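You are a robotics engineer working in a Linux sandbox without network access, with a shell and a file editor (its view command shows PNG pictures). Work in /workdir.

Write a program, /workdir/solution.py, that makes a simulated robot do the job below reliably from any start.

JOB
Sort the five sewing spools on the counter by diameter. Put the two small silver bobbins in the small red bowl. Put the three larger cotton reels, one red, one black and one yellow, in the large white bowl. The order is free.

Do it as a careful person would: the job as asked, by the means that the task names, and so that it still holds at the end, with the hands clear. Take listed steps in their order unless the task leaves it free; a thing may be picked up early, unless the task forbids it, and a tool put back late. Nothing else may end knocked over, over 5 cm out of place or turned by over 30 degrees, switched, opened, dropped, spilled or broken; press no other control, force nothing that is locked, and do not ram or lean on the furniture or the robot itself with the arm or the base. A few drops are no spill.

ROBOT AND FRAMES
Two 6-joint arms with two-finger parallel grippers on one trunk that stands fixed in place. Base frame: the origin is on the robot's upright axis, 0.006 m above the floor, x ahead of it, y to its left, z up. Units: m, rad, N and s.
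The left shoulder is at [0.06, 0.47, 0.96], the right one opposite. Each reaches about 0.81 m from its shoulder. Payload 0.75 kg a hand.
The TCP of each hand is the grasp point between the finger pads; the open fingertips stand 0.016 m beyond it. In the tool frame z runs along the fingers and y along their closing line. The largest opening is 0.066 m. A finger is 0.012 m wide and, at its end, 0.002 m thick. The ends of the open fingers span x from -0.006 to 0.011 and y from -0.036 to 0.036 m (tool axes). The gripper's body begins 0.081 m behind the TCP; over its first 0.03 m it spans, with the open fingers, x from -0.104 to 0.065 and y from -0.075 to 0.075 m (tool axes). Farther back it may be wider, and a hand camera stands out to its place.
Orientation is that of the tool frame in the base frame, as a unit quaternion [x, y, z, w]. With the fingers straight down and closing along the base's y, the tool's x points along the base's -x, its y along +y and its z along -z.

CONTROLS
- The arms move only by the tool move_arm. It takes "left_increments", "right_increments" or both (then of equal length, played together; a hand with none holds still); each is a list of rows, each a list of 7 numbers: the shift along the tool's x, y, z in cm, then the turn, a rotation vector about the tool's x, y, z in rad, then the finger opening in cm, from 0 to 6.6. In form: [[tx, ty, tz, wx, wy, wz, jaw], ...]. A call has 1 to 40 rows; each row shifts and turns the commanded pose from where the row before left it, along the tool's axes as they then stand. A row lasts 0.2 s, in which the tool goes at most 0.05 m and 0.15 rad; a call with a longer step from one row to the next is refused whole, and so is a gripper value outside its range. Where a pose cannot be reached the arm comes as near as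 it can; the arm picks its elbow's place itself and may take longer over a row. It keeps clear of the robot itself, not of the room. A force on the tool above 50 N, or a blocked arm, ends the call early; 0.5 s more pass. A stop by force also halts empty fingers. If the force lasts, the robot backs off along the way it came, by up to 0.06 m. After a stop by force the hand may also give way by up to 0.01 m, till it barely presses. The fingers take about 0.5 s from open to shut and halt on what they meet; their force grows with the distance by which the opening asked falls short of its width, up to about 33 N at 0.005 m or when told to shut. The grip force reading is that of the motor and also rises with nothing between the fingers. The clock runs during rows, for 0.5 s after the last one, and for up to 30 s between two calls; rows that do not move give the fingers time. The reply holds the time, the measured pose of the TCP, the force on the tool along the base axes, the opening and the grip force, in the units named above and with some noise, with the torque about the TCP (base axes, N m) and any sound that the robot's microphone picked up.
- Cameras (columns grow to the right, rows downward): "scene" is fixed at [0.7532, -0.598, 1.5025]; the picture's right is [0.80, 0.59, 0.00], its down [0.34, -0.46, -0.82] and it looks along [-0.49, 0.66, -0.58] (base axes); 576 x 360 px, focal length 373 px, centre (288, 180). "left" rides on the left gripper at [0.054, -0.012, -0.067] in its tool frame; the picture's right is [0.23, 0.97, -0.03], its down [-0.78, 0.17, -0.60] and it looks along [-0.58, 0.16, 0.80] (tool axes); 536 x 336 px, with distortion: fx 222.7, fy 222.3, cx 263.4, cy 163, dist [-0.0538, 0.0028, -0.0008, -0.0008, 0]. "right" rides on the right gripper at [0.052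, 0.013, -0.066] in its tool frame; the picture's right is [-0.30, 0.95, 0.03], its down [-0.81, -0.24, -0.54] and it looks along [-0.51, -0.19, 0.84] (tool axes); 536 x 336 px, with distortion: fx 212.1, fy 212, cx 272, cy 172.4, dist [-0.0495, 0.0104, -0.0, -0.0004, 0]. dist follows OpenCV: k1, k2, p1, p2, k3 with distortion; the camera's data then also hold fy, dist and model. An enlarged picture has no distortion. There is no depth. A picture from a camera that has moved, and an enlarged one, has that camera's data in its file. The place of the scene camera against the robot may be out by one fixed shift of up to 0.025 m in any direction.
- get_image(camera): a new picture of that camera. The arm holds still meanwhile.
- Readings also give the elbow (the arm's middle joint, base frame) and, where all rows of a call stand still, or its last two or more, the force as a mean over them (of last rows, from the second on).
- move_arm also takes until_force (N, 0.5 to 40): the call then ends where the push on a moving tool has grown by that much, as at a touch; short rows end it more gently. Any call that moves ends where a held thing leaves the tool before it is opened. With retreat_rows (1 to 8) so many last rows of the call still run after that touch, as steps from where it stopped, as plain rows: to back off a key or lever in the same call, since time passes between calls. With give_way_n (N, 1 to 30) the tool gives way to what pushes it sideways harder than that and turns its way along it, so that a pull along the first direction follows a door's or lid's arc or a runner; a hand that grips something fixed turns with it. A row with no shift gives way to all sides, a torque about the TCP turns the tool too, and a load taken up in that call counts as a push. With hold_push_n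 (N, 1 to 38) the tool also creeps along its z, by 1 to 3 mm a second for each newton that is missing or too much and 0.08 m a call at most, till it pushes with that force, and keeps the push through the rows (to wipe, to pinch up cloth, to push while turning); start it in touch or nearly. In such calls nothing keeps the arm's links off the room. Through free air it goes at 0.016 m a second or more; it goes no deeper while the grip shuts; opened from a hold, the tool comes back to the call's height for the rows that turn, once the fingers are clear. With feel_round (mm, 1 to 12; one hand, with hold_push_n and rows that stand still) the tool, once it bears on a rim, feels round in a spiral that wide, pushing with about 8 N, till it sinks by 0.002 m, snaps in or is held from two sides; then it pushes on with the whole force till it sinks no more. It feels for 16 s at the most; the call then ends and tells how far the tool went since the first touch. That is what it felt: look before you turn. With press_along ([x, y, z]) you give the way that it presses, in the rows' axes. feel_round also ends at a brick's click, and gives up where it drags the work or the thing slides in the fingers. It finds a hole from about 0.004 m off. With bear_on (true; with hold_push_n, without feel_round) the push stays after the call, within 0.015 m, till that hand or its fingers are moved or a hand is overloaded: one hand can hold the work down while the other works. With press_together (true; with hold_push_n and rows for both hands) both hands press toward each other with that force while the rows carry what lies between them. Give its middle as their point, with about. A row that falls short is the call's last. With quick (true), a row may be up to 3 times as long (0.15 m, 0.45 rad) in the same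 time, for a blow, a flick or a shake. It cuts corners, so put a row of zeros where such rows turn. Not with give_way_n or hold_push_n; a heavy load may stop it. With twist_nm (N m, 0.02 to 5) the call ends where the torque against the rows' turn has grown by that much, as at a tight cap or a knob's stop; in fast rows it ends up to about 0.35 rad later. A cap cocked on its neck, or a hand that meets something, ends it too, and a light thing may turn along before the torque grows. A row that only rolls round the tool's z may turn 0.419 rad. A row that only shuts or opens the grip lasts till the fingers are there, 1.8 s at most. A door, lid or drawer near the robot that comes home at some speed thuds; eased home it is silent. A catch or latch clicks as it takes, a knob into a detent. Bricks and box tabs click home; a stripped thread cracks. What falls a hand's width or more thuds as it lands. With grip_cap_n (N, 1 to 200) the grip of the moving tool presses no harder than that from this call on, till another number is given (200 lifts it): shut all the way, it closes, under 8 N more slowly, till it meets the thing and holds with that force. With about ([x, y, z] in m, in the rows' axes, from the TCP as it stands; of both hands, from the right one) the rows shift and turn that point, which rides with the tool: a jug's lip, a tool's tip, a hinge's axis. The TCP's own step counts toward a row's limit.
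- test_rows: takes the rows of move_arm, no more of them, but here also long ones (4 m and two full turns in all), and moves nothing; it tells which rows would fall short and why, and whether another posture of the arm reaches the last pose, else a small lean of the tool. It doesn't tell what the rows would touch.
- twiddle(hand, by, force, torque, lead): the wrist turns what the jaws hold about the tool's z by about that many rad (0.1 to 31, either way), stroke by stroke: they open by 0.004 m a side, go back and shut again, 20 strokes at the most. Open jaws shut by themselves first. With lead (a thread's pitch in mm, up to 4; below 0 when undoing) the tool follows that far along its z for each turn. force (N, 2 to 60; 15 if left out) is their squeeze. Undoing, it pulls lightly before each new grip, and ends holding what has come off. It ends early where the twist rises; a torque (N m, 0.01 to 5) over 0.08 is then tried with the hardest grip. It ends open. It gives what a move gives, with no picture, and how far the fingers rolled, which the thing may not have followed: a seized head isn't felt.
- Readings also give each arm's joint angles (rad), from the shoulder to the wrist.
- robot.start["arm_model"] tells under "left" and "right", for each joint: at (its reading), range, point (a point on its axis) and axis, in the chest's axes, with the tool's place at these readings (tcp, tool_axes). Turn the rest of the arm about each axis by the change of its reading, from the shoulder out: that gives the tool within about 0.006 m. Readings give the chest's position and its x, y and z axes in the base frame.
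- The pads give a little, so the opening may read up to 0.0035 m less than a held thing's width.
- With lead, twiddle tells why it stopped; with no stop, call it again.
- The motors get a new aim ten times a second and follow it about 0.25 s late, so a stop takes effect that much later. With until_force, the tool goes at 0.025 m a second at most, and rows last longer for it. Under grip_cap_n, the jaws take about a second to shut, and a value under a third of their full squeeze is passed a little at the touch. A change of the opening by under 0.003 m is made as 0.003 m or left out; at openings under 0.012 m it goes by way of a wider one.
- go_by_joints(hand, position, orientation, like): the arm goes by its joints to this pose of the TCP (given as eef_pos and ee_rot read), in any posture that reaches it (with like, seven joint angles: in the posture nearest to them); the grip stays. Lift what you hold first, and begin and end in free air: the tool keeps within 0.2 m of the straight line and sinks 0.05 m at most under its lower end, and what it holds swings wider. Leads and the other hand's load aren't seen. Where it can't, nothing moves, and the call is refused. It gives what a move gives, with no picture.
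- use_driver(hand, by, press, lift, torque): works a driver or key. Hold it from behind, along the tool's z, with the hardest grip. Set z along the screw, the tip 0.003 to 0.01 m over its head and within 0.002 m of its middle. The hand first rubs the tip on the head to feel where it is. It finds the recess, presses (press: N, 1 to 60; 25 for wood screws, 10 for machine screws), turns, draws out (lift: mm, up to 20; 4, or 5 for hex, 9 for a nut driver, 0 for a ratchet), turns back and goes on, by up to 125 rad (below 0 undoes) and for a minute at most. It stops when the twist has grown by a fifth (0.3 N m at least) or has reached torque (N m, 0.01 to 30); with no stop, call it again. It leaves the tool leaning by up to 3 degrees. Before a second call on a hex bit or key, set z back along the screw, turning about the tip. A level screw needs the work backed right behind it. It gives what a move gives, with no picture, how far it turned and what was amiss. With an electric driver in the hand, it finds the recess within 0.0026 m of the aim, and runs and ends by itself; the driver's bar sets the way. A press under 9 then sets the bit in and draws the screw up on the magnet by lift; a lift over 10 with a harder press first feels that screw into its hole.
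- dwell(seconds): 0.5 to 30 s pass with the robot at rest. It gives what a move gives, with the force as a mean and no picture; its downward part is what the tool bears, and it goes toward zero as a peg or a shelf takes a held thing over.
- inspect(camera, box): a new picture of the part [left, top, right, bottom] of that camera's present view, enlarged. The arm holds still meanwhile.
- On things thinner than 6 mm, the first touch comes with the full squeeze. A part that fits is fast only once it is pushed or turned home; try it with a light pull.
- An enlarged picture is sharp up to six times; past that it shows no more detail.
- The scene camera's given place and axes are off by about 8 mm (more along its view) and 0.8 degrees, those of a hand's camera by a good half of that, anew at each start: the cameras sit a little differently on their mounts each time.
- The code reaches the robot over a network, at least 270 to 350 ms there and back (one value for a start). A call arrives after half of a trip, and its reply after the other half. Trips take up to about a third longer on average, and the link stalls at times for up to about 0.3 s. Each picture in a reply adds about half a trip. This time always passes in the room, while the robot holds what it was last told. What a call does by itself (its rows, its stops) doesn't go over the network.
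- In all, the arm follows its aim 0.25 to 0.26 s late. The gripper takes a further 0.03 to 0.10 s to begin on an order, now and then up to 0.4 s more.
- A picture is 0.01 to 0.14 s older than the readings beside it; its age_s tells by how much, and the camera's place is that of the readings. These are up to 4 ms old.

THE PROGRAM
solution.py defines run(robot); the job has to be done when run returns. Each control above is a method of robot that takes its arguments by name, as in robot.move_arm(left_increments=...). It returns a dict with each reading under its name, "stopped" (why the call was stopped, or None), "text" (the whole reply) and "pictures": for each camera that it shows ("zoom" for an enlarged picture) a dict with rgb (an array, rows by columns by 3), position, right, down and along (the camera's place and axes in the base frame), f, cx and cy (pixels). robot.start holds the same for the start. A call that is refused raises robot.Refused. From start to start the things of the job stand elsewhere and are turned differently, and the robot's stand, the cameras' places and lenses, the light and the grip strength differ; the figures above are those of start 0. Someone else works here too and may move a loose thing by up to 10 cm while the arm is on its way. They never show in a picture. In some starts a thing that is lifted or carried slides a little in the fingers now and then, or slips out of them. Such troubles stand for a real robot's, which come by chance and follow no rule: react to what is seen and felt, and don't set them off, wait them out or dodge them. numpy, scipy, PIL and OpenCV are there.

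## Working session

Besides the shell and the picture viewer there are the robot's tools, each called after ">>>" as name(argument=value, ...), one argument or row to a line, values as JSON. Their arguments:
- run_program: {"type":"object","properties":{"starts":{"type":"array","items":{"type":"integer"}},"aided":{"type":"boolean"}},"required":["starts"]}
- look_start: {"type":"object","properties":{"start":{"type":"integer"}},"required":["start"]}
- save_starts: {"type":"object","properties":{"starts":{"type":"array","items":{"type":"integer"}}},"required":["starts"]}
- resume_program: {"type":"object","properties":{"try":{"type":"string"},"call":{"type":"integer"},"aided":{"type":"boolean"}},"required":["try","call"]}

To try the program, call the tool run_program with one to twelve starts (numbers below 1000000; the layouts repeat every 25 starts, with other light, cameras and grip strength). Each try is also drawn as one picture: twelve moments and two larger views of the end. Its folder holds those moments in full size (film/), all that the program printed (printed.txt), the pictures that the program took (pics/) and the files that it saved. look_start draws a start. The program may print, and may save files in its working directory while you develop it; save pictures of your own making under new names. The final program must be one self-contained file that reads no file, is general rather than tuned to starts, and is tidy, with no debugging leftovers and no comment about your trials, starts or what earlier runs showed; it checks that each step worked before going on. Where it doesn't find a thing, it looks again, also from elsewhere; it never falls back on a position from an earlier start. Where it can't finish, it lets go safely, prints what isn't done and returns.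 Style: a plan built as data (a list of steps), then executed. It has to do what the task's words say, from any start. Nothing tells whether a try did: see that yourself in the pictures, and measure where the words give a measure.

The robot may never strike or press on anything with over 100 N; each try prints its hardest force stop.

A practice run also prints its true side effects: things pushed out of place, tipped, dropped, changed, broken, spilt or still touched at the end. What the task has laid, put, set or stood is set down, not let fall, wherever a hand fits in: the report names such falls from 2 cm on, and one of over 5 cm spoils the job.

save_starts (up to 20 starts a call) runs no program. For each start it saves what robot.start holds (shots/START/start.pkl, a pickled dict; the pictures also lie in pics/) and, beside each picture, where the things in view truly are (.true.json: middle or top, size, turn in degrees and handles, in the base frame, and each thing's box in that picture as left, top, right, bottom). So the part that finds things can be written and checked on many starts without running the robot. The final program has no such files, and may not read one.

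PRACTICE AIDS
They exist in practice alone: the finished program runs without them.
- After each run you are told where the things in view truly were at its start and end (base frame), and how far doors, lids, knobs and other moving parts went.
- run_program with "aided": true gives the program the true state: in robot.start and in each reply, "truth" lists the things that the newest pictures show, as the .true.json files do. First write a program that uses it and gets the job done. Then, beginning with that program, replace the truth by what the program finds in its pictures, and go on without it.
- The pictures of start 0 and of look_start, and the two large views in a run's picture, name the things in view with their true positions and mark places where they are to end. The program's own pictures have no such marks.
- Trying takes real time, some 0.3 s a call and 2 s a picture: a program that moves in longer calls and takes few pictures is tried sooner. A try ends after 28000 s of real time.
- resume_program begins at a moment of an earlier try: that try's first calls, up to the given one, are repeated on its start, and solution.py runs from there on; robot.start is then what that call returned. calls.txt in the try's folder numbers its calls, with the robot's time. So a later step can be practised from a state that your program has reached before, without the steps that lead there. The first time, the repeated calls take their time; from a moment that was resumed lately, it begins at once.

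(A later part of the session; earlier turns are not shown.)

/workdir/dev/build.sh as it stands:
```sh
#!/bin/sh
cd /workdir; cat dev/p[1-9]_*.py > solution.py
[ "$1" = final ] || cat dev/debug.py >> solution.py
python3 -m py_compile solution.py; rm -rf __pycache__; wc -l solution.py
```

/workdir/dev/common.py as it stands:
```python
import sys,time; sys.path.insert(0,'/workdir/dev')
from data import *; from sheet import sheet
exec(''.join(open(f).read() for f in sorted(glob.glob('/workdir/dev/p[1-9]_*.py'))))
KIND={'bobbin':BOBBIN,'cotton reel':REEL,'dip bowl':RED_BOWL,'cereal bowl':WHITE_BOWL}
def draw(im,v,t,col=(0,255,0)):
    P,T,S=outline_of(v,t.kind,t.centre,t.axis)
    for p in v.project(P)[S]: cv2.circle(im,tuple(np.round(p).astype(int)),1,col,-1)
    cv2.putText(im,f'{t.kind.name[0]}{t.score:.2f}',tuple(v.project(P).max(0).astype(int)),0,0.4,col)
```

```bash
cd /workdir && cat dev/p4_hand.py dev/p5_counter.py
```

```text
# ---------------------------------------------------------------- hands

class Hand(Arm):
    """An arm with its camera and with what it holds."""

    def __init__(self, robot, side):
        super().__init__(robot, side)
        self.shifts = []
        self.sightings = []
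        self.spool = self.held = None  # what it took last; the same in the tool frame, while it is held
        self.held_width = self.grasp_tilt = 0.0
        self.parked = False
        self.first_view = View(robot.start["pictures"][side])
        self.mount = (self.axes.T @ (self.first_view.eye - self.position), self.axes.T @ self.first_view.axes)
        self.calibrate(self.first_view)

    def calibrate(self, view):
        """Finds the camera's true place from the first pictures that show the open fingers well."""
        if self.width > FULL_OPENING - 0.002 and len(self.shifts) < 3:
            shift, share = camera_shift(view, self.position, self.axes, self.width)
            if share > 0.85:
                self.shifts.append(shift)

    def mounted(self, view):
        """The view, with its camera where it truly is now."""
        position, axes = self.pose
        shift = np.median(self.shifts, 0) if self.shifts else 0
        view.eye, view.axes = position + axes @ (self.mount[0] + shift), axes @ self.mount[1]
        return view

    def look(self, around=None):
        """A picture of the whole view, or enlarged to the points in around."""
        if around is None:
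            view = View(self.robot.get_image(camera=self.side)["pictures"][self.side])
            self.calibrate(view)
        else:
            box = self.mounted(self.first_view).box_around(around)
            view = View(self.robot.inspect(camera=self.side, box=box)["pictures"]["zoom"])
        position, axes = self.pose
        parts = [finger_corners(self.width, side) for side in (1, -1)] + self.load(0.002)
        return self.mounted(view).without(position + part @ axes.T for part in parts)

    def load(self, margin=0.0):
        return [self.held.hull(margin)] if self.held else []

    def take(self, spool, width):
        """Shuts the fingers on a spool that should be this wide."""
        opening = self.jaw
        self.grip(0)
        if not width - 0.008 < self.width < width + 0.002:
            self.grip(opening)
            raise Trouble(f"the {self.side} hand missed the {spool}")
        position, axes = self.pose
        self.spool, self.held_width, self.grasp_tilt = spool, self.width, tilt_of(axes)
        self.held = replace(spool, centre=axes.T @ (spool.centre - position) * [1, 0, 1], axis=axes.T @ spool.axis)

    def let_go(self, release):
        """Sets the spool down and gives it with its new place. Shutting the fingers above it shows that it stayed."""
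        spool = self.spool
        for press in (0, 0.004, 0.007, 0.010):
            self.settle(release.position, release.axes)
            self.check_hold()
            position, axes = self.pose
            if position[2] > release.position[2] + 0.017:
                raise Trouble(f"something is in the way of the {spool}")
            spool.centre, spool.axis = position + axes @ self.held.centre, axes @ self.held.axis
            self.grip(release.opening)
            if press:
                self.move(position - press * UP, axes, 0.004, free=False)
            self.move(*self.raised(position, axes, spool.top[2] + 0.029), 0.012)
            self.grip(0)
            if self.width < 0.5 * self.held_width:
                self.held = None
                return spool
        raise Trouble(f"the {spool} clings to the {self.side} hand")

    def check_hold(self):
        if self.width < 0.5 * self.held_width:
            raise Trouble(f"the {self.spool} has slipped out of the {self.side} hand")

    def still_holds(self):
        self.grip(self.jaw)
        return self.jaw == 0 and self.width > 0.5 * self.held_width

    def learn(self, seen, known):
        """Fits the tool's skew to all sightings: things stand upright, at one level, and stay in their places.

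        Those made with the wrist rolled as now count most. Puts seen right and gives the counter's level."""
        position, axes = self.pose
        local = replace(seen, centre=axes.T @ (seen.centre - position), axis=axes.T @ seen.axis)
        self.sightings = self.sightings[-11:] + [(known, position, self.joints, local, seen.upright, seen.half_height)]

        def misses(x):
            result, earlier = [x[:3] / [0.045, 0.045, 0.025]], {}
            for thing, place, joints, sighted, upright, half_height in self.sightings:
                true = self.forward(joints)[1] @ turned(x[:3])
                centre = place + true @ sighted.centre
                slack = (2 if sighted.kind.inside else 1) * (1 + 5 * np.sum((joints - self.joints)[[3, 5]] ** 2))
                doubt = slack * (0.0015 + sighted.doubt[2])
                result.append([(centre[2] - half_height - x[3]) / doubt])
                if upright:
                    result.append((true @ sighted.axis)[:2] / (slack * (0.01 + 1.5 * sighted.doubt[3:5])))
                if thing in earlier:
                    result.append((centre - earlier[thing])[:2] / (2 * doubt))
                earlier[thing] = centre
            return np.concatenate(result)

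        x = np.r_[turn_of(self.skew), seen.centre[2] - seen.half_height]
        x = least_squares(misses, x, loss="cauchy", f_scale=2.5, x_scale=[0.02, 0.02, 0.02, 0.003]).x
        self.skew = turned(x[:3])
        seen.centre, seen.axis = position + self.pose[1] @ local.centre, self.pose[1] @ local.axis
        return x[3]

    def viewpoint(self, point, distance, swing=0.0):
        """The most upright pose that has this point in the open part of the picture, or None."""
        for tilt in np.radians(np.arange(0, 56, 5)):
            axes = self.tool_axes(point, tilt, swing)
            position = point - axes @ [-0.1 * distance - 0.012, 0, distance + 0.08 * tilt]
            if self.posture(position, axes, 0.1) is not None:
                return position, axes
        return None

    def rest_pose(self, bearing):
        """Drawn back and high, turned inward by bearing."""
        position = self.shoulder + rot_z(self.sign * bearing) @ [0.24, 0, 0.2]
        return position, self.tool_axes(position, 0)

    def bearing_clear_of(self, eye, points):
        """The bearing of the rest pose in which the arm hides the fewest of these points from a camera."""
        def hidden(bearing):
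            joints = [self.shoulder, *self.links(self.posture(*self.rest_pose(bearing)))[:3]]
            body = np.concatenate([np.linspace(a, b, 8) for a, b in zip(joints, joints[1:])]) - eye
            gaps = np.linalg.norm(np.cross(unit(points - eye)[:, None], body), axis=-1).min(1)
            return (gaps < 0.07).mean() + 0.01 * bearing

        return min((0.0, 0.5, 1.0, 1.35), key=hidden)

    def raised(self, position, axes, height):
        """The pose above this one at that height, drawn in toward the shoulder if it is out of reach."""
        inward = -rot_z(self.bearing(position))[:, 0]
        for pull, tilt in product(np.arange(0, 0.12, 0.005), (0, 0.1, 0.2)):
            place = np.r_[position[:2], height] + pull * inward
            leaning = turned(tilt * np.cross(UP, inward)) @ axes
            if self.posture(place, leaning, 0.04) is not None:
                return place, leaning
        raise Trouble(f"the {self.side} arm cannot rise there")


def gripper_points(width):
    """Points on the underside of the fingers and of the gripper's body, in the tool frame."""
    points = []
    for side in (1, -1):
        tip, knuckle, root = finger_corners(width, side).reshape(3, 4, 3)
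        for corners in [*np.linspace(tip, knuckle, 9), root]:
            points += [*corners, *(corners + corners[[1, 3, 0, 2]]) / 2]
    points += product((-0.03, 0, 0.03), np.linspace(-0.075, 0.075, 11), [-0.079])
    points += product((-0.03, 0, 0.03), (-0.1, -0.085, 0.085, 0.1), [-0.105])
    points += product((-0.1, -0.08, -0.055, 0.045, 0.062), (-0.02, 0, 0.02), [-0.079])
    return np.array(points + [(0.054, y, -0.064) for y in (-0.014, 0.014)])


# ---------------------------------------------------------------- room to move

class Terrain:
    """Height maps over the counter: of the job's things by their shapes, of all else by the pictures."""
    CELL, COARSE, CELLS = 0.002, 4, 560
    MARGINS = ((0.0, 12.0), (0.004, 3.0), (0.008, 1.0), (0.014, 0.3))  # (room kept, cost of lacking it)

    def __init__(self, middle, things, views, without):
        self.level = middle[2]
        self.origin = middle[:2] - self.CELL * self.CELLS / 2
        steps = np.arange(self.CELLS) * self.CELL
        cells = np.stack(np.meshgrid(steps, steps, indexing="ij"), -1) + self.origin
        heights, taken = np.zeros((2, self.CELLS, self.CELLS), np.float32)
        for thing in things:
            shape = self.shape_of(thing, cells)
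            taken = np.maximum(taken, shape)
            heights = heights if thing is without else np.maximum(heights, shape)
        self.known = [cv2.dilate(heights, brush(margin / self.CELL)) for margin, _ in self.MARGINS]
        taken = cv2.dilate(taken, brush(0.018 / self.CELL))[::self.COARSE, ::self.COARSE] > 0
        self.cells = cells[::self.COARSE, ::self.COARSE]
        self.bare, self.clutter = self.carve(views, taken)

    def shape_of(self, thing, cells):
        if thing.kind.inside:
            distance = apart(cells, thing.centre)
            inside = np.interp(distance, *np.transpose(thing.kind.inside))
            return (inside * (distance < thing.kind.radius)).astype(np.float32)
        hull = thing.hull()
        corners = np.round((hull[:, 1::-1] - self.origin[::-1]) / self.CELL).astype(np.int32)
        return cv2.fillConvexPoly(np.zeros(cells.shape[:2], np.float32), cv2.convexHull(corners),
                                  hull[:, 2].max() - self.level)

    def carve(self, views, taken):
        """A point is free if some picture shows bare counter behind it."""
        levels = np.arange(0, 0.11, 0.015)
        free = np.zeros((len(levels), *taken.shape), bool)
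        for view, (i, height) in product(views, enumerate(levels)):
            points = np.dstack([self.cells, np.full(taken.shape, self.level + height)])
            free[i] |= view.is_bare(points)
        counter = np.zeros(taken.shape, np.uint8)
        if free[0].any():
            cv2.fillConvexPoly(counter, cv2.convexHull(cv2.findNonZero(free[0].astype(np.uint8))), 1)
        feet = cv2.morphologyEx(counter * ~(free[0] | taken), cv2.MORPH_OPEN, brush(2))
        tops = ((levels[:, None, None] + 0.008) * ~free).max(0) * cv2.dilate(feet, brush(4)) * ~taken
        return free[0], tops.astype(np.float32)

    def under(self, heights, points):
        """The map's heights at these points."""
        index = np.round((points[..., :2] - self.origin) / (self.CELL * self.CELLS / len(heights)))
        index = np.clip(index, 0, len(heights) - 1).astype(int)
        return heights[index[..., 0], index[..., 1]]

    def depth(self, heights, points):
        """How far each point lies under the map; far above it where nothing stands."""
        under = self.under(heights, points)
        return np.where(under > 0, under + self.level - points[..., 2], -1.0)

    def cost(self, points):
        """How badly these points crowd what stands on the counter."""
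        cost = sum(weight * np.sqrt(ramp(self.depth(heights, points).max() + margin / 2, 0, 0.025))
                   for heights, (margin, weight) in zip(self.known, self.MARGINS))
        return cost + 3 * np.sqrt(ramp(np.maximum(self.depth(self.clutter, points), 0).sum(), 0, 0.5))

    def lift_over(self, points):
        """How far these points must rise to pass over everything."""
        return max(self.depth(self.known[-1], points).max(), self.depth(self.clutter, points).max(),
                   self.level - points[..., 2].min())

    def clear_spots(self):
        """The bare places on the counter, and the room round each."""
        clear = (cv2.morphologyEx(self.bare.astype(np.uint8), cv2.MORPH_CLOSE, brush(1))
                 & (self.known[0][::self.COARSE, ::self.COARSE] == 0)) > 0
        return self.cells[clear], ndimage.distance_transform_edt(clear)[clear] * self.CELL * self.COARSE


@dataclass
class Move:
    """A tool pose at the work, with the opening that the fingers have there."""
    position: np.ndarray
    axes: np.ndarray
    opening: float
    cost: float
    width: float = 0.0  # of the spool between the fingers

    def is_near(self, other):
        return apart(self.position, other.position) < 0.008 and np.linalg.norm(turn_of(self.axes @ other.axes.T)) < 0.1


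def tilt_of(axes):
    return np.arccos(np.clip(-axes[2, 2], -1, 1))


def least_tilt(hand, point):
    """The least lean with which the hand reaches a point; large if it does not."""
    return next((tilt for tilt in np.radians(np.arange(0, 70, 2.5))
                 if hand.posture(point, hand.tool_axes(point, tilt), 0.1) is not None), np.pi)


def grasp_position(spool, axes, base):
    """Where the TCP goes to take a spool that rests at this height."""
    tilt = tilt_of(axes)
    if spool.kind is REEL and spool.upright:
        touch, tip = 0.036, 0.024 + 0.004 * np.sin(tilt)
    else:
        touch, tip = max(spool.half_height, 0.009), (0.002 if spool.upright else 0.004) + 0.005 * np.sin(tilt)
    back = min((touch - tip) / np.cos(tilt), 0.014)
    return np.r_[spool.centre[:2], base + touch] - axes @ [PAD_X, 0, TIP_Z - back]


def plan_grasp(hand, spool, terrain, wanted_tilt):
    """The cheapest way for this hand to take the spool, or None."""
    if spool.upright:
        swings = [(swing, 2 * spool.kind.radius) for swing in np.radians(np.arange(-100, 101, 10))]
    else:
        along = np.arctan2(spool.axis[1], spool.axis[0]) - hand.bearing(spool.centre)
        swings = [((along + i * np.pi / 2 + np.pi) % (2 * np.pi) - np.pi,
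                   spool.kind.height if i % 2 else 2 * spool.kind.radius) for i in range(4)]
    least = 15 if spool.kind is BOBBIN else 0  # thin flanges dig into pads that meet them squarely
    most = 65 if spool.kind is REEL and spool.upright else 50
    moves = []
    for (swing, width), (play, squeeze_cost) in product(swings, ((0.024, 0), (0.014, 0.5))):
        opening = min(width + play, FULL_OPENING)
        points = gripper_points(opening)
        for tilt in np.radians(np.arange(least, most + 1, 5)):
            axes = hand.tool_axes(spool.centre, tilt, swing)
            position = grasp_position(spool, axes, spool.centre[2] - spool.half_height)
            if abs(swing) < 2.2 and hand.posture(position, axes, 0.05) is not None:
                placed = position + points @ axes.T
                cost = (terrain.cost(placed) + squeeze_cost + 0.3 * swing ** 2 + 2 * tilt ** 2
                        + 4 * max(wanted_tilt - tilt, 0) + (width > 0.04)
                        + 1.5 * (hand.posture(position + 0.03 * UP, axes, 0.12) is None)
                        + 10 * ramp(placed[points[:, 2] < -0.05, 2].min() - terrain.level, 0.008, -0.002))
                cost += sum(1.5 for other in spool.failed if np.linalg.norm(turn_of(other @ axes.T)) < 0.3)
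                moves.append(Move(position, axes, opening, cost, width))
    return min(moves, key=lambda move: move.cost, default=None)


def plan_release(hand, spots, terrain, earlier):
    """The cheapest way to set the held spool down at one of the spots, (place, cost), or None.

    An earlier choice is kept unless another is clearly better."""
    opening = min(hand.held_width + (0.009 if hand.held.kind is REEL else 0.007), FULL_OPENING)
    points, hull, moves = gripper_points(opening), hand.held.hull(), []
    lean_cost = 25 if hand.held.kind is REEL else 4
    for (spot, spot_cost), swing, lean in product(spots, np.radians(np.arange(-90, 91, 15)),
                                                  np.radians([0, -8, 8, -16, 16, -26, 26, -40, 40])):
        tilt = hand.grasp_tilt + lean
        axes = hand.tool_axes(spot, tilt, swing)
        position = np.r_[spot[:2], terrain.level] - axes @ hand.held.centre
        load = position + hull @ axes.T
        rise = (terrain.under(terrain.known[0], load) + terrain.level - load[:, 2]).max() + 0.001
        position, perch = position + rise * UP, load[:, 2].min() + rise - terrain.level
        if tilt > -0.25 and hand.posture(position, axes, 0.06) is not None:
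            cost = (0.6 * terrain.cost(position + points @ axes.T) + spot_cost + 0.3 * swing ** 2 + tilt ** 2
                    + lean_cost * lean ** 2 + 400 * max(perch - 0.009, 0))
            moves.append(Move(position, axes, opening, cost))
    return min(moves, key=lambda move: move.cost - 1.5 * bool(earlier and move.is_near(earlier)), default=None)


# ---------------------------------------------------------------- what is where

SURE = {BOBBIN: 0.65, REEL: 0.7, RED_BOWL: 0.7, WHITE_BOWL: 0.7}  # least score of a thing seen from close by
TRIES_FOR_EACH = 6


class Counter:
    """What is known of the counter and of the things on it."""

    def __init__(self, robot, hands):
        self.robot = robot
        self.scene_eye = np.array(robot.start["pictures"]["scene"]["position"])
        self.ahead = np.mean([hand.base for hand in hands], 0) + [0.42, 0, 0]
        self.level = self.ahead[2]  # a first guess, till the hands' cameras have measured it
        self.things = []  # bowls and loose spools
        self.sorted = []  # spools in their bowl
        self.views = []
        self.footing = []  # places that are known to bear something
        self.mistaken = []  # what turned out to be something else
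        self.fallen = set()  # kinds of spool that may lie on their sides
        self.lost_at, self.searches = None, 0

    def bowl(self, kind):
        return max((thing for thing in self.things if thing.kind is kind),
                   key=lambda thing: thing.score + thing.measured, default=None)

    @property
    def bowls(self):
        return [bowl for bowl in map(self.bowl, BOWL_FOR.values()) if bowl]

    @property
    def middle(self):
        return self.below(np.mean(([bowl.centre for bowl in self.bowls] + [self.ahead])[:2], 0))

    def below(self, point):
        return np.r_[point[:2], self.level]

    def lacking(self, kind):
        """How many spools of this kind have not been seen in their bowl."""
        return max(kind.count - sum(spool.measured for spool in self.sorted if spool.kind is kind), 0)

    def loose(self, kind):
        """The spools that are still to be sorted, the likeliest first."""
        spools = [thing for thing in self.things
                  if thing.kind is kind and len(thing.failed) < TRIES_FOR_EACH and not self.in_its_bowl(thing)]
        spools.sort(key=lambda spool: 0.1 * len(spool.failed) - 0.15 * spool.upright - spool.score)
        return spools[:self.lacking(kind)]

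    def all_found(self, least=0.0):
        return len(self.bowls) == 2 and all(
            sum(spool.score > least for spool in self.loose(kind)) == self.lacking(kind) for kind in BOWL_FOR)

    def terrain(self, without=None):
        return Terrain(self.middle, self.things + self.sorted, self.views[-30:], without)

    def prepared(self, view, place):
        return view.find_counter(self.below(place), self.things)

    def in_its_bowl(self, spool):
        bowl = self.bowl(BOWL_FOR.get(spool.kind))
        return bowl is not None and apart(spool.centre, bowl.centre) < bowl.kind.radius - 0.004

    def update(self, thing, seen):
        """Moves a known thing to where it was seen; what is in a bowl goes with it."""
        for spool in self.sorted:
            if thing is self.bowl(BOWL_FOR[spool.kind]):
                spool.centre = spool.centre + (seen.centre - thing.centre) * [1, 1, 0]
        thing.centre, thing.axis = seen.centre, UP if seen.upright else seen.axis
        thing.score = max(thing.score, seen.score)

    def lose(self, thing, place):
        """Begins a new search for a thing that was last at this place."""
        self.lost_at, self.searches = self.below(place), 0
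        self.fallen.add(thing.kind)

    def merge(self, view, found, keep_within):
        """Takes in what a picture shows; measured things keep their place if it shows them this near."""
        for seen in found:
            seen.centre = view.at_height(seen.centre, self.level + seen.half_height)
        new, known = [seen for seen in distinct(found) if not self.in_its_bowl(seen)], list(self.things)
        for thing, seen in sorted(product(known, new), key=lambda pair: apart(pair[0].centre, pair[1].centre)):
            distance = apart(thing.centre, seen.centre)
            reach = 0.14 if thing.kind.inside or view.is_bare(thing.centre) else 0.04
            if thing.kind is seen.kind and thing in known and seen in new and distance < reach:
                known.remove(thing)
                new.remove(seen)
                if distance > keep_within * thing.measured:
                    self.update(thing, seen)
                    thing.measured = thing.measured and distance < 0.04
        self.things += [seen for seen in new if seen.score > 0.8 or not any(
            other.kind is seen.kind and apart(other.centre, seen.centre) < 0.025 for other in self.mistaken)]

    def search_scene(self):
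        """Looks for the bowls in the scene picture, and for the spools in enlarged parts of it.

        Bowls that have been measured show by how much the camera's given place is out."""
        scene, found = View(self.robot.get_image(camera="scene")["pictures"]["scene"]), []
        for offset in (0, -0.35, 0.35):
            place = self.below(self.ahead + [0, offset, 0])
            self.prepared(scene, place)
            for kind in BOWL_FOR.values():
                found += find(scene, kind, place, 0.45, least=0.5)[:1]
        shifts = [bowl.centre - scene.at_height(seen.centre, bowl.centre[2])
                  for bowl, seen in product(self.bowls, found) if bowl.measured and seen.kind is bowl.kind]
        scene.eye += min((shift for shift in shifts if np.linalg.norm(shift) < 0.1), key=np.linalg.norm, default=0)
        self.merge(scene, found, 0.04)
        for box in scene.tiles(self.middle, 0.4, 0.0008):
            if self.all_found(0.65):
                break
            tile = View(self.robot.inspect(camera="scene", box=box)["pictures"]["zoom"])
            tile.eye = scene.eye
            self.merge(tile, find_spools(self.prepared(tile, self.middle), self.middle, 0.42, self.fallen, 0.56), 0.04)

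    def take_in(self, view, place):
        place = self.below(place)
        for kind in BOWL_FOR.values():
            self.merge(view, find(view, kind, place, 0.25, least=0.75)[:1], 0.006)
        spools = find_spools(view, place, 0.2, self.fallen, 0.63)
        self.merge(view, spools, 0.004)
        self.footing += [spool.centre for spool in spools if spool.score > 0.8]

    def glance(self, hand, place):
        """Takes in all that a hand's camera shows about a place."""
        view = self.prepared(hand.look(), place)
        self.take_in(view, place)
        for earlier in self.views:
            earlier.shed()
        self.views.append(view)
        return view

    def close_up(self, hand, thing):
        """The thing as an enlarged picture shows it, or None."""
        place, least = self.below(thing.centre), SURE[thing.kind]
        for reach in (0.015, 0.045):
            zoom = self.prepared(hand.look(thing.hull(reach)), place)
            if thing.kind.inside:
                found = distinct([seen for rise in np.linspace(-0.024, 0.024, 5)
                                  for seen in find(zoom, thing.kind, place + rise * UP, reach, least=least)])
            else:
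                found = find_spools(zoom, place, reach + 0.04, self.fallen & {thing.kind}, least)
            found = [seen for seen in found if seen.kind is thing.kind and apart(seen.centre, place) < reach]
            if found:
                return min(found, key=lambda seen: apart(seen.centre, place))
        return None

    def examine(self, hand, thing):
        """Finds a thing again with a hand's camera and measures it; False if it has been moved some way off."""
        expected, skew = thing.centre, hand.skew
        view = self.glance(hand, expected)
        if apart(thing.centre, expected) > 0.04:
            return False
        seen = self.close_up(hand, thing)
        if seen is None:
            self.things.remove(thing)
            if thing.measured or view.is_bare(thing.centre):
                self.lose(thing, expected)
            else:
                self.mistaken.append(thing)
            raise Trouble(f"the {thing} is not where it was thought to be")
        self.level = hand.learn(seen, thing)
        if np.linalg.norm(turn_of(hand.skew @ skew.T)) > 0.01:
            self.take_in(hand.mounted(view), expected)
        self.update(thing, seen)
        thing.measured = True
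        self.things = [other for other in self.things if other is thing or not (
            self.in_its_bowl(other)
            or (other.kind is thing.kind and apart(other.centre, thing.centre) < 1.4 * thing.kind.radius))]
        self.footing.append(thing.centre)
        return True

    def count_in(self, hand, bowl):
        """Looks into a bowl. A spool that was put there counts once it is seen, and as long as it is not missed."""
        kind = next(kind for kind in BOWL_FOR if BOWL_FOR[kind] is bowl.kind)
        zoom = self.prepared(hand.look(bowl.hull(0.01)), bowl.centre)
        zoom.crowded = True
        floor = self.below(bowl.centre) + bowl.kind.inside[0][1] * UP
        found = [seen for seen in find_spools(zoom, floor, 0.6 * bowl.kind.radius, {kind}, 0.5) if seen.kind is kind]
        for seen in found:
            seen.centre = zoom.at_height(seen.centre, max(seen.centre[2], floor[2] + seen.half_height - 0.002))
        new, missed = list(found), [spool for spool in self.sorted if spool.kind is kind]
        for spool, seen in sorted(product(missed, new), key=lambda pair: np.linalg.norm(
                pair[0].centre - pair[1].centre) - 0.03 * pair[1].score):
            if spool in missed and seen in new and (seen.score > 0.62 or apart(spool.centre, seen.centre) < 0.012):
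                missed.remove(spool)
                new.remove(seen)
                spool.centre, spool.axis, spool.measured = seen.centre, seen.axis, True
        uncovered = zoom.without(seen.hull() for seen in found)
        for spool in missed:
            spool.measured = ((spool.measured and not uncovered.sees(spool.top))
                              or (kind is REEL and shows_thread(uncovered, spool.centre, bowl)))
        self.sorted += [replace(seen, measured=True) for seen in new if seen.score > 0.75]
```

```bash
cd /workdir && cat dev/p6_job.py; cat dev/debug.py
```

```text
# ---------------------------------------------------------------- the job

ROUNDS = 50
CLEARANCE = 0.012
TRAVEL_HEIGHT = 0.125
STEEPEST_IN_BOWL = {REEL: np.radians(38), BOBBIN: np.radians(26)}


@dataclass
class Step:
    action: str  # a method of Job
    hand: Hand = None
    thing: Thing = None
    taker: Hand = None  # the hand that takes a spool on from the counter, if it does not go straight to its bowl
    place: np.ndarray = None


def effort(hand, point):
    """The lean that the hand needs to work above a point; of two hands that need none, the nearer wins."""
    return least_tilt(hand, point + 0.04 * UP) + 0.01 * apart(point, hand.shoulder)


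class Job:
    def __init__(self, robot):
        self.hands = [Hand(robot, side) for side in ("left", "right")]
        self.counter = Counter(robot, self.hands)
        self.troubles = (Trouble, robot.Refused)
        self.setbacks = 0

    # ------------------------------------------------------------ planning

    def plan(self):
        """The steps that are left, as things are known now."""
        counter = self.counter
        if any(hand.held for hand in self.hands):
            return self.unloading_plan()
        steps = [self.bowl_step(bowl) for bowl in counter.bowls[::-1] if not bowl.measured]
        if steps:
            return steps + self.look_steps([counter.middle])
        for kind, bowl_kind in BOWL_FOR.items():
            spools = counter.loose(kind) if counter.bowl(bowl_kind) else []
            spools.sort(key=lambda spool: (not spool.upright, effort(self.nearest_hand(spool.top), spool.top)))
            for spool in spools:
                steps += self.route(spool, counter.bowl(bowl_kind))
        if counter.all_found():
            return steps
        search = self.search_plan(wide=not steps)[counter.searches:][:1]
        counter.searches += len(search)
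        return search or steps

    def unloading_plan(self):
        return [Step(action, hand, hand.spool, hand) for hand in self.hands if hand.held
                for action in ("check_grip", "set_down")]

    def nearest_hand(self, point):
        return min(self.hands, key=lambda hand: apart(point, hand.shoulder))

    def bowl_step(self, bowl):
        return Step("check_bowl", self.nearest_hand(bowl.centre), bowl)

    def look_steps(self, places):
        return [Step("look_over", self.nearest_hand(place), place=place) for place in places
                if place is not None and self.nearest_hand(place).viewpoint(place, 0.18)]

    def search_plan(self, wide):
        """Ever wider looks for what is missing."""
        counter = self.counter
        near = self.look_steps([counter.lost_at]) + [
            self.bowl_step(bowl) for bowl in counter.bowls
            if counter.lost_at is not None and apart(bowl.centre, counter.lost_at) < 0.15] + [Step("survey")]
        rings = [counter.middle + radius * rot_z(angle)[:, 1] for radius, count in ((0, 1), (0.16, 6), (0.32, 10))
                 for angle in np.arange(count) * 2 * np.pi / count]
        far = [self.bowl_step(bowl) for bowl in counter.bowls] + self.look_steps(rings) + [Step("survey")]
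        return near + far if wide else near

    def route(self, spool, bowl):
        """One hand takes the spool to its bowl, unless a change of grip on the counter lets it arrive more upright."""
        def steepest(hand, place):
            return max(effort(hand, np.r_[place[:2], spool.top[2]]), effort(hand, bowl.top))

        carrier = min(self.hands, key=lambda hand: steepest(hand, spool.centre))
        giver, taker = self.nearest_hand(spool.centre), self.nearest_hand(bowl.centre)
        lean = steepest(carrier, spool.centre)
        if lean > STEEPEST_IN_BOWL[spool.kind] and any(
                steepest(taker, place) < lean - 0.1
                for place, _ in self.meeting_places(self.counter.terrain(spool), giver, taker)[:1]):
            return [Step("pick", giver, spool, taker), Step("set_down", giver, spool, taker),
                    Step("pick", taker, spool), Step("put", taker, spool)]
        return [Step("pick", carrier, spool), Step("put", carrier, spool)]

    def meeting_places(self, terrain, giver, taker):
        """Roomy places, with their costs, that both hands reach and that lie among the places known to bear."""
        places, room = terrain.clear_spots()
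        footing = cv2.convexHull(np.float32(self.counter.footing)[:, :2].copy())
        outside = -np.array([cv2.pointPolygonTest(footing, tuple(place), True) for place in places])
        costs = (4 * ramp(room, 0.06, 0.02) ** 2 + 1200 * np.maximum(outside, 0) ** 2
                 + apart(places, self.counter.middle)
                 + sum(weight * ramp(apart(places, hand.shoulder), 0.5, 0.9) ** 2
                       for hand, weight in ((giver, 6), (taker, 12))))
        chosen = []
        for i in np.argsort(costs)[:400]:
            if len(chosen) < 10 and all(apart(places[i], place) > 0.02 for place, _ in chosen):
                chosen.append((self.counter.below(places[i]), costs[i]))
        return chosen

    @staticmethod
    def places_in(bowl, hand):
        """Places on a bowl's floor, with their costs; the first ones leave room for the spools to come."""
        places = ([(0.021, 30, 0), (0.021, -90, 1), (0.021, 150, 2)] if bowl.kind is WHITE_BOWL
                  else [(0.013, 0, 0), (0.011, 180, 1)])
        places += [(places[0][0] + 0.001, angle, 3) for angle in range(0, 360, 30)] + [(0, 0, 4)]
        return [(bowl.centre + distance * rot_z(hand.bearing(bowl.centre) + np.radians(angle))[:, 0], cost)
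                for distance, angle, cost in places]

    # ------------------------------------------------------------ moving about

    def travel(self, hand, position, axes, stay_up=False):
        """Goes up, across and down to a pose, clear of all that stands on the counter."""
        for other in self.hands:
            if other is not hand and not other.parked:
                self.park(other)
        hand.parked = False
        terrain, (start, start_axes) = self.counter.terrain(), hand.pose
        points = np.vstack([gripper_points(max(hand.jaw, hand.width))] + hand.load())
        turn = turn_of(axes @ start_axes.T)
        lift = CLEARANCE + terrain.lift_over(np.array([
            self.counter.below(start + s * (position - start)) + points @ (turned(s * turn) @ start_axes).T
            for s in np.linspace(0, 1, 40)]))
        if not hand.held and apart(start, position) > 0.12:
            lift = max(lift, TRAVEL_HEIGHT)
        height = terrain.level + lift
        if start[2] < height - 0.004:
            hand.move(*hand.raised(start, start_axes, height), 0.015)
        hand.move(*hand.raised(position, axes, max(height, position[2])))
        if position[2] < height - 0.004 and not stay_up:
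            hand.move(*hand.raised(position, axes, position[2]), 0.015)

    def standoff(self, distance):
        """After each setback, things are looked at from another distance."""
        return distance + 0.02 * (self.setbacks % 3)

    def go_and_look(self, hand, point, distance):
        pose = hand.viewpoint(point, self.standoff(distance))
        if pose is None:
            raise Trouble(f"the {hand.side} hand cannot get a view of that place")
        if hand.position[2] < self.counter.level + 0.09:
            hand.move(*hand.raised(*hand.pose, self.counter.level + 0.1), 0.015)
        hand.jaw = FULL_OPENING
        self.travel(hand, *pose)

    def go_and_examine(self, hand, thing):
        for _ in range(3):
            self.go_and_look(hand, thing.top, 0.11)
            if self.counter.examine(hand, thing):
                return
        raise Trouble(f"the {thing} does not keep still")

    def park(self, hand, bearing=0.0):
        position, axes = hand.rest_pose(bearing)
        if hand.position[2] < self.counter.level + 0.15:
            hand.move(*hand.raised(*hand.pose, self.counter.level + 0.16), 0.02)
        hand.jaw = hand.jaw if hand.held else FULL_OPENING
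        hand.follow(hand.sweep(hand.joints, hand.posture(position, axes), 0.04))
        hand.parked = bearing == 0

    def carry(self, step, bowl=None):
        """Takes the held spool above a place in the bowl or on the counter, looks again, and sets it down."""
        hand, counter, release = step.hand, self.counter, None
        for _ in range(5):
            terrain, earlier = counter.terrain(), release
            places = (self.places_in(bowl, hand) if bowl
                      else self.meeting_places(terrain, hand, step.taker) + [(hand.spool.centre, 10)])
            release = plan_release(hand, places, terrain, earlier)
            if release is None:
                raise Trouble(f"the {hand.side} hand finds no place for the {hand.spool}")
            goal, along = bowl.top if bowl else release.position, release.axes[:, 2]
            if earlier and release.is_near(earlier):
                outward = (release.position + release.axes @ hand.held.centre - goal) * [1, 1, 0]
                above = release.position + 0.4 * outward + (hand.spool.kind.height + 0.008) * UP
                self.travel(hand, above, release.axes)
                return hand.let_go(release)
            self.travel(hand, goal + along / along[2] * self.standoff(0.08), release.axes, stay_up=True)
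            hand.check_hold()
            if bowl:
                counter.examine(hand, bowl)
            else:
                counter.glance(hand, release.position)
        raise Trouble(f"the place for the {hand.spool} does not keep still")

    # ------------------------------------------------------------ the steps

    def survey(self, step):
        """Turns both arms out of the scene camera's sight and searches its picture."""
        for hand in sorted(self.hands, key=lambda hand: hand.parked):
            self.park(hand, hand.bearing_clear_of(self.counter.scene_eye, disc(self.counter.middle, 0.35, 0.05)))
        self.counter.search_scene()

    def look_over(self, step):
        self.go_and_look(step.hand, step.place, 0.18)
        self.counter.glance(step.hand, step.place)

    def check_bowl(self, step):
        self.go_and_examine(step.hand, step.thing)
        self.counter.count_in(step.hand, step.thing)

    def pick(self, step):
        hand, spool, counter = step.hand, step.thing, self.counter
        if spool not in counter.loose(spool.kind):
            raise Trouble(f"a better look has ruled out one {spool}")
        spool.failed.append(np.eye(3))
        self.go_and_examine(hand, spool)
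        goals = ([place for place, _ in self.meeting_places(counter.terrain(spool), hand, step.taker)]
                 if step.taker else [counter.bowl(BOWL_FOR[spool.kind]).top]) + [spool.centre]
        for _ in range(4):
            grasp = plan_grasp(hand, spool, counter.terrain(spool), effort(hand, goals[0]))
            if grasp is None:
                raise Trouble(f"the {hand.side} hand does not reach the {spool}")
            hand.jaw, planned_at = grasp.opening, spool.centre
            self.travel(hand, grasp.position + 0.024 * UP - 0.036 * grasp.axes[:, 2], grasp.axes)
            if not counter.examine(hand, spool):
                raise Trouble(f"the {spool} has been moved")
            if apart(spool.centre, planned_at) < 0.008:
                break
        else:
            raise Trouble(f"the {spool} does not keep still")
        spool.failed[-1] = grasp.axes
        position = grasp_position(spool, grasp.axes, spool.centre[2] - spool.half_height)
        hand.move(position + 0.012 * UP - 0.018 * grasp.axes[:, 2], grasp.axes, 0.01)
        hand.settle(position, grasp.axes)
        hand.take(spool, grasp.width)
        counter.things.remove(spool)
        spool.failed.pop()

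    def set_down(self, step):
        self.counter.things.append(self.carry(step))

    def put(self, step):
        hand, counter = step.hand, self.counter
        bowl = counter.bowl(BOWL_FOR[step.thing.kind])
        spool = replace(self.carry(step, bowl), measured=False)
        counter.sorted.append(spool)
        self.check_bowl(replace(step, thing=bowl))
        if not spool.measured:
            counter.lose(spool, bowl.centre)
            raise Trouble(f"the {spool} is not seen in the {bowl}")

    def check_grip(self, step):
        """A spool that has left the fingers is sought below them first."""
        if not step.hand.still_holds():
            step.hand.held = None
            self.counter.lose(step.thing, step.hand.position)
            raise Trouble(f"the {step.hand.side} hand has lost the {step.thing}")

    def withdraw(self, step):
        if not step.hand.parked:
            self.park(step.hand)

    def execute(self, plan):
        """Carries out the steps, up to the first one that fails."""
        for step in plan:
            try:
                getattr(self, step.action)(step)
            except self.troubles as trouble:
                print(f"Step {step.action} failed: {trouble}.")
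                self.setbacks += 1
                return


def run(robot):
    job = Job(robot)
    for _ in range(ROUNDS):
        plan = job.plan()
        if not plan:
            break
        job.execute(plan)
    for hand in job.hands:
        job.execute(job.unloading_plan())
        job.execute([Step("withdraw", hand)])
    for kind, bowl_kind in BOWL_FOR.items():
        if job.counter.lacking(kind):
            print(f"Not done: {job.counter.lacking(kind)} {kind.name}(s) not seen in the {bowl_kind.name}.")

# ---- development harness (not part of the solution)
import pickle, time, traceback
np.set_printoptions(linewidth=200, suppress=True, precision=1)
_N={'bobbin':BOBBIN,'cotton reel':REEL,'dip bowl':RED_BOWL,'cereal bowl':WHITE_BOWL}
_S=dict(calls=0,truth=[],clock=0); _V=[]; _F=open('log.txt','w')
def L(*a): print(f"[{_S['calls']} {_S['clock']:.0f}s]",*a,file=_F,flush=True)
def mm(v): return (np.asarray(v)*1000).round(1)
class _Spy:
    def __init__(s,r): s.r=r; s.start=r.start; s.Refused=r.Refused
    def __getattr__(s,n):
        def f(**k):
            rep=getattr(s.r,n)(**k); _S['calls']+=1; _S['clock']=rep.get('clock',_S['clock'])
            if rep.get('pictures'): _S['truth']=rep.get('truth',[]); _S['pic']=list(rep['pictures'].values())[0]
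            if rep.get('stopped') or 'sound' in rep.get('text','') or 'thud' in rep.get('text',''): L('   !!',rep['stopped'],[l for l in rep['text'].split('\n') if 'sound' in l or 'thud' in l or 'width' in l or 'contact' in l])
            return rep
        return f
def _true(t):
    T=[u for u in _S['truth'] if _N.get(u['name']) is t.kind]
    return min(T,key=lambda u:apart(u['centre'],t.centre)) if T else None
def _d(t):
    u=_true(t)
    return f"{t.kind.name[:3]}{'' if t.upright else '(lying)'} {mm(t.centre).round()} s{t.score:.2f}"+(f" err{mm(t.centre-u['centre'])} t{u.get('tilt')}" if u else '')
def _wrap(o,n,after=None,before=None):
    g=isinstance(o,dict); f=o[n] if g else getattr(o,n)
    def w(*a,**k):
        if before: before(*a,**k)
        r=f(*a,**k)
        if after: after(r,*a,**k)
        return r
    o.__setitem__(n,w) if g else setattr(o,n,w)
def _keep(v,c,*a):
    _V.append(dict(call=_S['calls'],jpg=cv2.imencode('.jpg',v.rgb.astype(np.uint8)[...,::-1],[cv2.IMWRITE_JPEG_QUALITY,98,cv2.IMWRITE_JPEG_SAMPLING_FACTOR,cv2.IMWRITE_JPEG_SAMPLING_FACTOR_444])[1],
      pic={k:x for k,x in _S['pic'].items() if k!='rgb'},eye=v.eye,axes=v.axes,unhidden=np.packbits(v.unhidden>0),truth=_S['truth'],place=c.below(a[1]),
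      things=[(t.kind.name,t.centre,t.axis) for t in c.things],by=[f.name for f in traceback.extract_stack()]))
_wrap(Counter,'prepared',_keep)
for _n in('survey','look_over','check_bowl','pick','put','set_down'):
    _wrap(Job,_n,before=lambda j,s,n=_n:L(n.upper(),s.hand and s.hand.side,s.thing and _d(s.thing)[:28],s.taker and s.taker.side,s.place))
_wrap(Counter,'search_scene',lambda r,c:L('  scene:',' | '.join(_d(t).split('err')[0] for t in c.things)))
_wrap(Job,'look_over',lambda r,j,s:L('  known:',' | '.join(_d(t) for t in j.counter.things)))
_wrap(Counter,'examine',lambda r,c,h,t,*a:L('  seen',_d(t),'level',mm(c.level),'skew',np.degrees(turn_of(h.skew))))
_wrap(Counter,'count_in',lambda r,c,h,b:L('  in bowl:',' | '.join(_d(t)+('' if t.measured else ' UNSEEN') for t in c.sorted if BOWL_FOR[t.kind] is b.kind)))
def _mv(n):
    def f(m,h,*a):
        if m: L(f"  {n} tilt {np.degrees(tilt_of(m.axes)):.0f} swing {(np.degrees(np.arctan2(-m.axes[0,1],m.axes[1,1])-h.bearing(m.position))+180)%360-180:.0f} open {m.opening*1000:.0f} cost {m.cost:.2f} at {mm(m.position).round()}")
    return f
_wrap(globals(),'plan_grasp',_mv('grasp')); _wrap(globals(),'plan_release',_mv('release'))
_wrap(Arm,'settle',lambda r,h,p,a,*x:L('  settled',mm(h.position-p),np.degrees(turn_of(h.pose[1]@a.T))))
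_wrap(Hand,'take',lambda r,h,*a:L('  took',mm(h.width),mm(h.held.centre)))
_wrap(Job,'travel',lambda r,j,h,*a,**k:h.held and L('  carried at',mm(h.position[2]-j.counter.level),'w',mm(h.width)))
def _held(v,c,h,pl):
    if h.held:
        p,R=h.pose; t=replace(h.held,centre=p+R@h.held.centre); u=_true(t)
        if u: L('  held: true - thought (tool)',mm(R.T@(u['centre']-t.centre)),'tilt',u['tilt'],'thought',round(np.degrees(np.arccos(abs((R@h.held.axis)[2])))))
_wrap(Counter,'glance',_held)
_run=run
def run(robot):
    global print
    import builtins
    def print(*a,**k):
        builtins.print(*a,**k)
        if 'file' not in k: L('>>',*a)
    t=time.process_time()
    try: _run(_Spy(robot))
    except Exception: L(traceback.format_exc()); raise
    finally:
        pickle.dump(_V,open('views.pkl','wb')); print('calls',_S['calls'],'clock',_S['clock'],'cpu',round(time.process_time()-t))
```

```bash
cd /workdir && dev/build.sh && cat runs/016_start24/log.txt | cut -c1-260; cat dev/show.py dev/vv.py | head -80
```

```text
1559 solution.py
[0 0s] SURVEY None None None None
[4 5s]   scene: whi [509. 405. 941.] s0.91  | red [ 541. -193.  932.] s0.90  | cot [453.  89. 936.] s0.88  | cot [549. -20. 936.] s0.86  | bob [448. -31. 918.] s0.82  | bob [417. 211. 918.] s0.68 
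[4 5s] CHECK_BOWL right red [ 541. -193.  932.] s0.9 None None
[7 14s]   seen red [ 550. -203.  936.] s0.97 err[-1.2  4.4 -0.3] t0 level 915.2 skew [ 1.5  1.  -0. ]
[8 14s]   in bowl: 
[8 14s] CHECK_BOWL left whi [509. 405. 941.] s0.91 e None None
[12 26s]   seen whi [515. 374. 947.] s0.95 err[-3.  -2.9  1.9] t0 level 917.4 skew [-1.8 -1.   0. ]
[13 26s]   in bowl: 
[13 26s] LOOK_OVER left None None [0.5 0.1 0.9]
[15 38s]   known: whi [515. 374. 947.] s0.95 err[-3.  -2.9  1.9] t0 | red [ 550. -203.  936.] s0.97 err[-1.2  4.4 -0.3] t0 | cot [459.  71. 941.] s0.88 err[-4.9  2.1  2.4] t0 | cot [556. -34. 941.] s0.86 err[-3.3  3.4  2.4] t0 | bob [455. -41. 921.] s0.83 err[
[15 38s] PICK left bob [417. 211. 918.] s0.68 e right None
[19 44s]   seen bob [426. 189. 921.] s0.92 err[-1.8  1.4 -0.1] t0 level 915.6 skew [-2.2 -1.3  0. ]
[19 44s]   grasp tilt 45 swing -51 open 44 cost 2.32 at [426. 195. 934.]
[24 53s]   seen bob [434. 183. 928.] s0.92 err[ 6.  -4.8  7.2] t0 level 922.3 skew [-1.1  0.5  0.5]
[24 53s]   grasp tilt 50 swing 10 open 44 cost 2.04 at [428. 186. 940.]
[28 66s]   seen bob [436. 200. 917.] s0.92 err[ 7.5 12.3 -4.1] t0 level 911.2 skew [-0.5  0.1  0.2]
[28 66s]   grasp tilt 50 swing 10 open 44 cost 2.04 at [430. 203. 929.]
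[31 74s]   seen bob [439. 200. 918.] s0.92 err[10.7 12.5 -3.1] t0 level 912.0 skew [-0.9 -0.7  0.5]
[34 85s]   settled [ 1.1 -1.1  3. ] [-0.3 -0.8 -0.4]
[36 90s]   took 20.1 [ 9.4 -0.  13.1]
[38 98s]   carried at 49.5 w 19.9
[40 102s]   settled [-0.1 -0.1  8.2] [-1.1 -0.6 -0.3]
[45 110s]   LAID bobbin [448.8 229.2 912. ]
[45 110s] >> Step pick failed: laid down.
[46 111s] >> Step check_grip failed: the left hand has lost the bobbin.
[46 111s] LOOK_OVER left None None [0.5 0.2 0.9]
[49 116s]   known: whi [514. 378. 942.] s0.95 err[-4.7 -2.2 -3.5] t0 | red [ 550. -203.  936.] s0.97 err[-1.2  4.4 -0.3] t0 | cot [459.  71. 941.] s0.88 err[-4.9  2.1  2.4] t0 | cot [556. -34. 941.] s0.86 err[-3.3  3.4  2.4] t0 | bob [455. -41. 921.] s0.83 err
[49 116s] CHECK_BOWL left whi [514. 378. 942.] s0.95 e None None
[52 122s]   seen whi [516. 379. 947.] s0.98 err[-3.  -0.6  2.2] t0 level 916.0 skew [-2.3 -1.4  0. ]
[53 122s]   in bowl: 
[53 122s] PICK right bob [455. -41. 921.] s0.83 e None None
[57 137s]   seen bob [456. -45. 922.] s0.92 err[-2.5  4.2  1.2] t0 level 916.0 skew [ 2.1  1.3 -0.1]
[57 137s]   grasp tilt 50 swing -10 open 44 cost 2.04 at [451. -49. 934.]
[60 146s]   seen bob [462. -57. 922.] s0.92 err[ 2.8 -7.7  0.9] t0 level 916.1 skew [3.7 0.8 0.4]
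[60 146s]   grasp tilt 50 swing 0 open 44 cost 2.03 at [457. -62. 934.]
[63 154s]   seen bob [469. -57. 927.] s0.92 err[10.4 -8.1  5.6] t0 level 920.1 skew [ 2.4  0.7 -1. ]
[65 163s]   settled [ 0.2 -0.7 -1. ] [-0.3 -0.1  0.1]
[67 167s]   took 19.8 [ 5.6 -0.  12.6]
[70 177s]   carried at 48.0 w 19.8
[72 180s]   settled [-0.5 -0.2 -1. ] [0.2 0.2 0.1]
[75 186s]   LAID bobbin [ 468.9 -263.6  920.1]
[75 186s] >> Step pick failed: laid down.
[76 187s] >> Step check_grip failed: the right hand has lost the bobbin.
[76 187s] LOOK_OVER right None None [ 0.5 -0.3  0.9]
[80 194s]   known: whi [516. 379. 947.] s0.98 err[-3.  -0.6  2.2] t0 | red [ 553. -184.  941.] s0.97 err[-4.6  7.4  4.6] t0 | cot [459.  71. 941.] s0.88 err[-4.9  2.1  2.4] t0 | cot [555. -32. 940.] s0.88 err[-3.8  5.2  1. ] t0 | cot [603.  47. 941.] s0.88 err
[80 194s] CHECK_BOWL right red [ 553. -184.  941.] s0.9 None None
[83 198s]   seen red [ 558. -188.  938.] s0.97 err[-0.5  2.8  1.5] t0 level 916.5 skew [ 2.5  1.4 -0.3]
[84 198s]   in bowl: 
[84 198s] SURVEY None None None None
[93 209s]   scene: whi [516. 379. 947.] s0.98  | red [ 558. -188.  938.] s0.97  | cot [463.  79. 940.] s0.92  | cot [558. -31. 940.] s0.92  | cot [610.  48. 940.] s0.91  | bob [ 481. -277.  922.] s0.89 
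[93 209s] PICK right bob [ 481. -277.  922.] s0.8 None None
[96 228s]   seen bob [ 481. -278.  921.] s0.93 err[-1.8  2.3  0.4] t180 level 916.1 skew [ 2.4  1.4 -0.3]
[96 228s]   grasp tilt 15 swing 0 open 44 cost 0.14 at [ 481. -278.  935.]
[99 234s]   seen bob [ 483. -280.  923.] s0.93 err[-0.3 -0.   1.6] t180 level 916.4 skew [ 2.6  1.4 -0.2]
[101 240s]   settled [ 0.7 -0.9 -0.6] [-0.2  0.1 -0.1]
[103 245s]   took 20.1 [ 3.5 -0.  12.3]
[103 245s] PUT right bob [ 483. -280.  923.] s0.9 None None
[103 245s]   release tilt 23 swing 0 open 27 cost 1.52 at [ 568. -183.  944.]
[105 250s]   carried at 141.2 w 19.8
[106 250s]   held: true - thought (tool) [1.  0.1 0.6] tilt 170 thought 8
[107 250s]   seen red [ 558. -191.  938.] s0.97 err[ 0.4 -0.1  2.3] t0 level 916.4 skew [ 2.6  1.5 -0.2]
[107 250s]   release tilt 23 swing 0 open 27 cost 1.52 at [ 568. -186.  944.]
[109 258s]   carried at 47.3 w 19.2
[110 260s]   settled [-0.5  0.  -0.2] [-0.   0.2 -0. ]
[113 266s] CHECK_BOWL right red [ 558. -191.  938.] s0.9 None None
[117 270s]   seen red [ 558. -185.  938.] s0.97 err[-0.2  1.9  1.5] t0 level 916.4 skew [ 2.7  1.5 -0.1]
[118 270s]   in bowl: bob [ 563. -181.  934.] s0.93 err[-2.7  0.6  6.1] t180
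[118 270s] CHECK_BOWL left whi [516. 379. 947.] s0.98 e None None
[122 281s]   seen whi [516. 380. 948.] s0.98 err[-2.6 -0.5  2.8] t0 level 916.4 skew [-2.4 -1.5 -0. ]
[123 281s]   in bowl: 
[123 281s] CHECK_BOWL right red [ 558. -185.  938.] s0.9 None None
[127 292s]   seen red [ 558. -185.  938.] s0.97 err[-0.4  1.9  1.7] t0 level 916.4 skew [ 2.8  1.6 -0.1]
[128 292s]   in bowl: bob [ 563. -182.  935.] s0.93 err[-3.   0.5  6.7] t180
[128 292s] LOOK_OVER left None None [0.5 0.1 0.9]
[131 305s]   known: whi [516. 380. 948.] s0.98 err[-2.6 -0.5  2.8] t0 | red [ 558. -185.  938.] s0.97 err[-0.4  1.9  1.7] t0 | cot [461.  72. 940.] s0.92 err[-2.7  2.7  1.4] t0 | cot [564. -32. 940.] s0.92 err[4.9 5.4 1.4] t0 | cot [607.  46. 940.] s0.91 err[-
[131 305s] LOOK_OVER left None None [0.5 0.3 0.9]
[133 309s]   known: whi [516. 380. 948.] s0.98 err[-2.6 -0.5  2.8] t0 | red [ 558. -185.  938.] s0.97 err[-0.4  1.9  1.7] t0 | cot [461.  68. 940.] s0.92 err[-3.3 -0.8  1.4] t0 | cot [564. -32. 940.] s0.92 err[4.9 5.4 1.4] t0 | cot [607.  46. 940.] s0.91 err[-
[133 309s] LOOK_OVER left None None [0.4 0.2 0.9]
[135 316s]   known: whi [516. 380. 948.] s0.98 err[-2.6 -0.5  2.8] t0 | red [ 558. -185.  938.] s0.97 err[-0.4  1.9  1.7] t0 | cot [460.  70. 940.] s0.92 err[-4.4  1.   1.4] t0 | cot [564. -32. 940.] s0.92 err[4.9 5.4 1.4] t0 | cot [607.  46. 940.] s0.91 err[-
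[135 316s] LOOK_OVER left None None [0.4 0.  0.9]
[137 321s]   known: whi [516. 380. 948.] s0.98 err[-2.6 -0.5  2.8] t0 | red [ 558. -185.  938.] s0.97 err[-0.4  1.9  1.7] t0 | cot [461.  73. 940.] s0.92 err[-2.7  4.   1.4] t0 | cot [558. -35. 940.] s0.92 err[-0.9  2.4  1.4] t0 | cot [607.  46. 940.] s0.91 er
[138 326s] >> Not done: 1 bobbin(s) not seen in the red bowl.
[138 326s] >> calls 138 clock 326.4 cpu 104
import sys; sys.path.insert(0,'/workdir/dev')
from vv import *
I=[]
for a in sys.argv[1:]:
    run,calls=a.split(':'); V=load(run)
    for c in calls.split(','):
        v=prep(V[int(c)]); im=v.rgb.astype(np.uint8).copy(); by=v.d['by']
        ext=.2 if 'glance' in by else .42 if 'search_scene' in by else .07
        v.crowded='count_in' in by
        for t in find_spools(v,v.d['place']+v.crowded*.007*UP,.043 if v.crowded else ext,(REEL,) if v.crowded else (REEL,BOBBIN),0.5): draw(im,v,t,(0,255,0) if t.upright else (255,0,0))
        cv2.putText(im,f'{run} {c}',(3,14),0,0.5,(255,0,255)); I.append(cv2.resize(im,(428,268),interpolation=cv2.INTER_AREA))
sheet(I,3,'/workdir/view/a.png')
exec(open('/workdir/dev/common.py').read())
def load(run):
    out={}
    for d in pickle.load(open(glob.glob(f'/workdir/runs/{run}')[0]+'/views.pkl','rb')):
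        v=View(dict(d['pic'],rgb=cv2.imdecode(d['jpg'],1)[...,::-1])); v.eye,v.axes=d['eye'],d['axes']
        v.unhidden=np.unpackbits(d['unhidden'])[:v.unhidden.size].reshape(v.unhidden.shape).astype(np.float32)
        K={k.name:k for k in KIND.values()}
        v.d=d; v.things=[Thing(K[n],c,a) for n,c,a in d['things']]; out[d['call']]=v
    return out
def prep(v): return v.find_counter(v.d['place'],v.things)
if __name__=='__main__':
    I=[]
    for a in sys.argv[2:]:
        run,calls=a.split(':'); V=load(run)
        for c in calls.split(','):
            v=prep(V[int(c.rstrip('m'))]); im=v.rgb.astype(np.uint8).copy()
            if c.endswith('m'): im[...,2]=im[...,2]*(1-.5*v.bare); im[...,0]=np.where(v.unhidden>0,im[...,0],140)
            cv2.putText(im,f'{run} {c}',(3,14),0,0.5,(255,0,255)); I.append(cv2.resize(im,(428,268),interpolation=cv2.INTER_AREA))
    sheet(I,int(sys.argv[1]),'/workdir/view/a.png')
```

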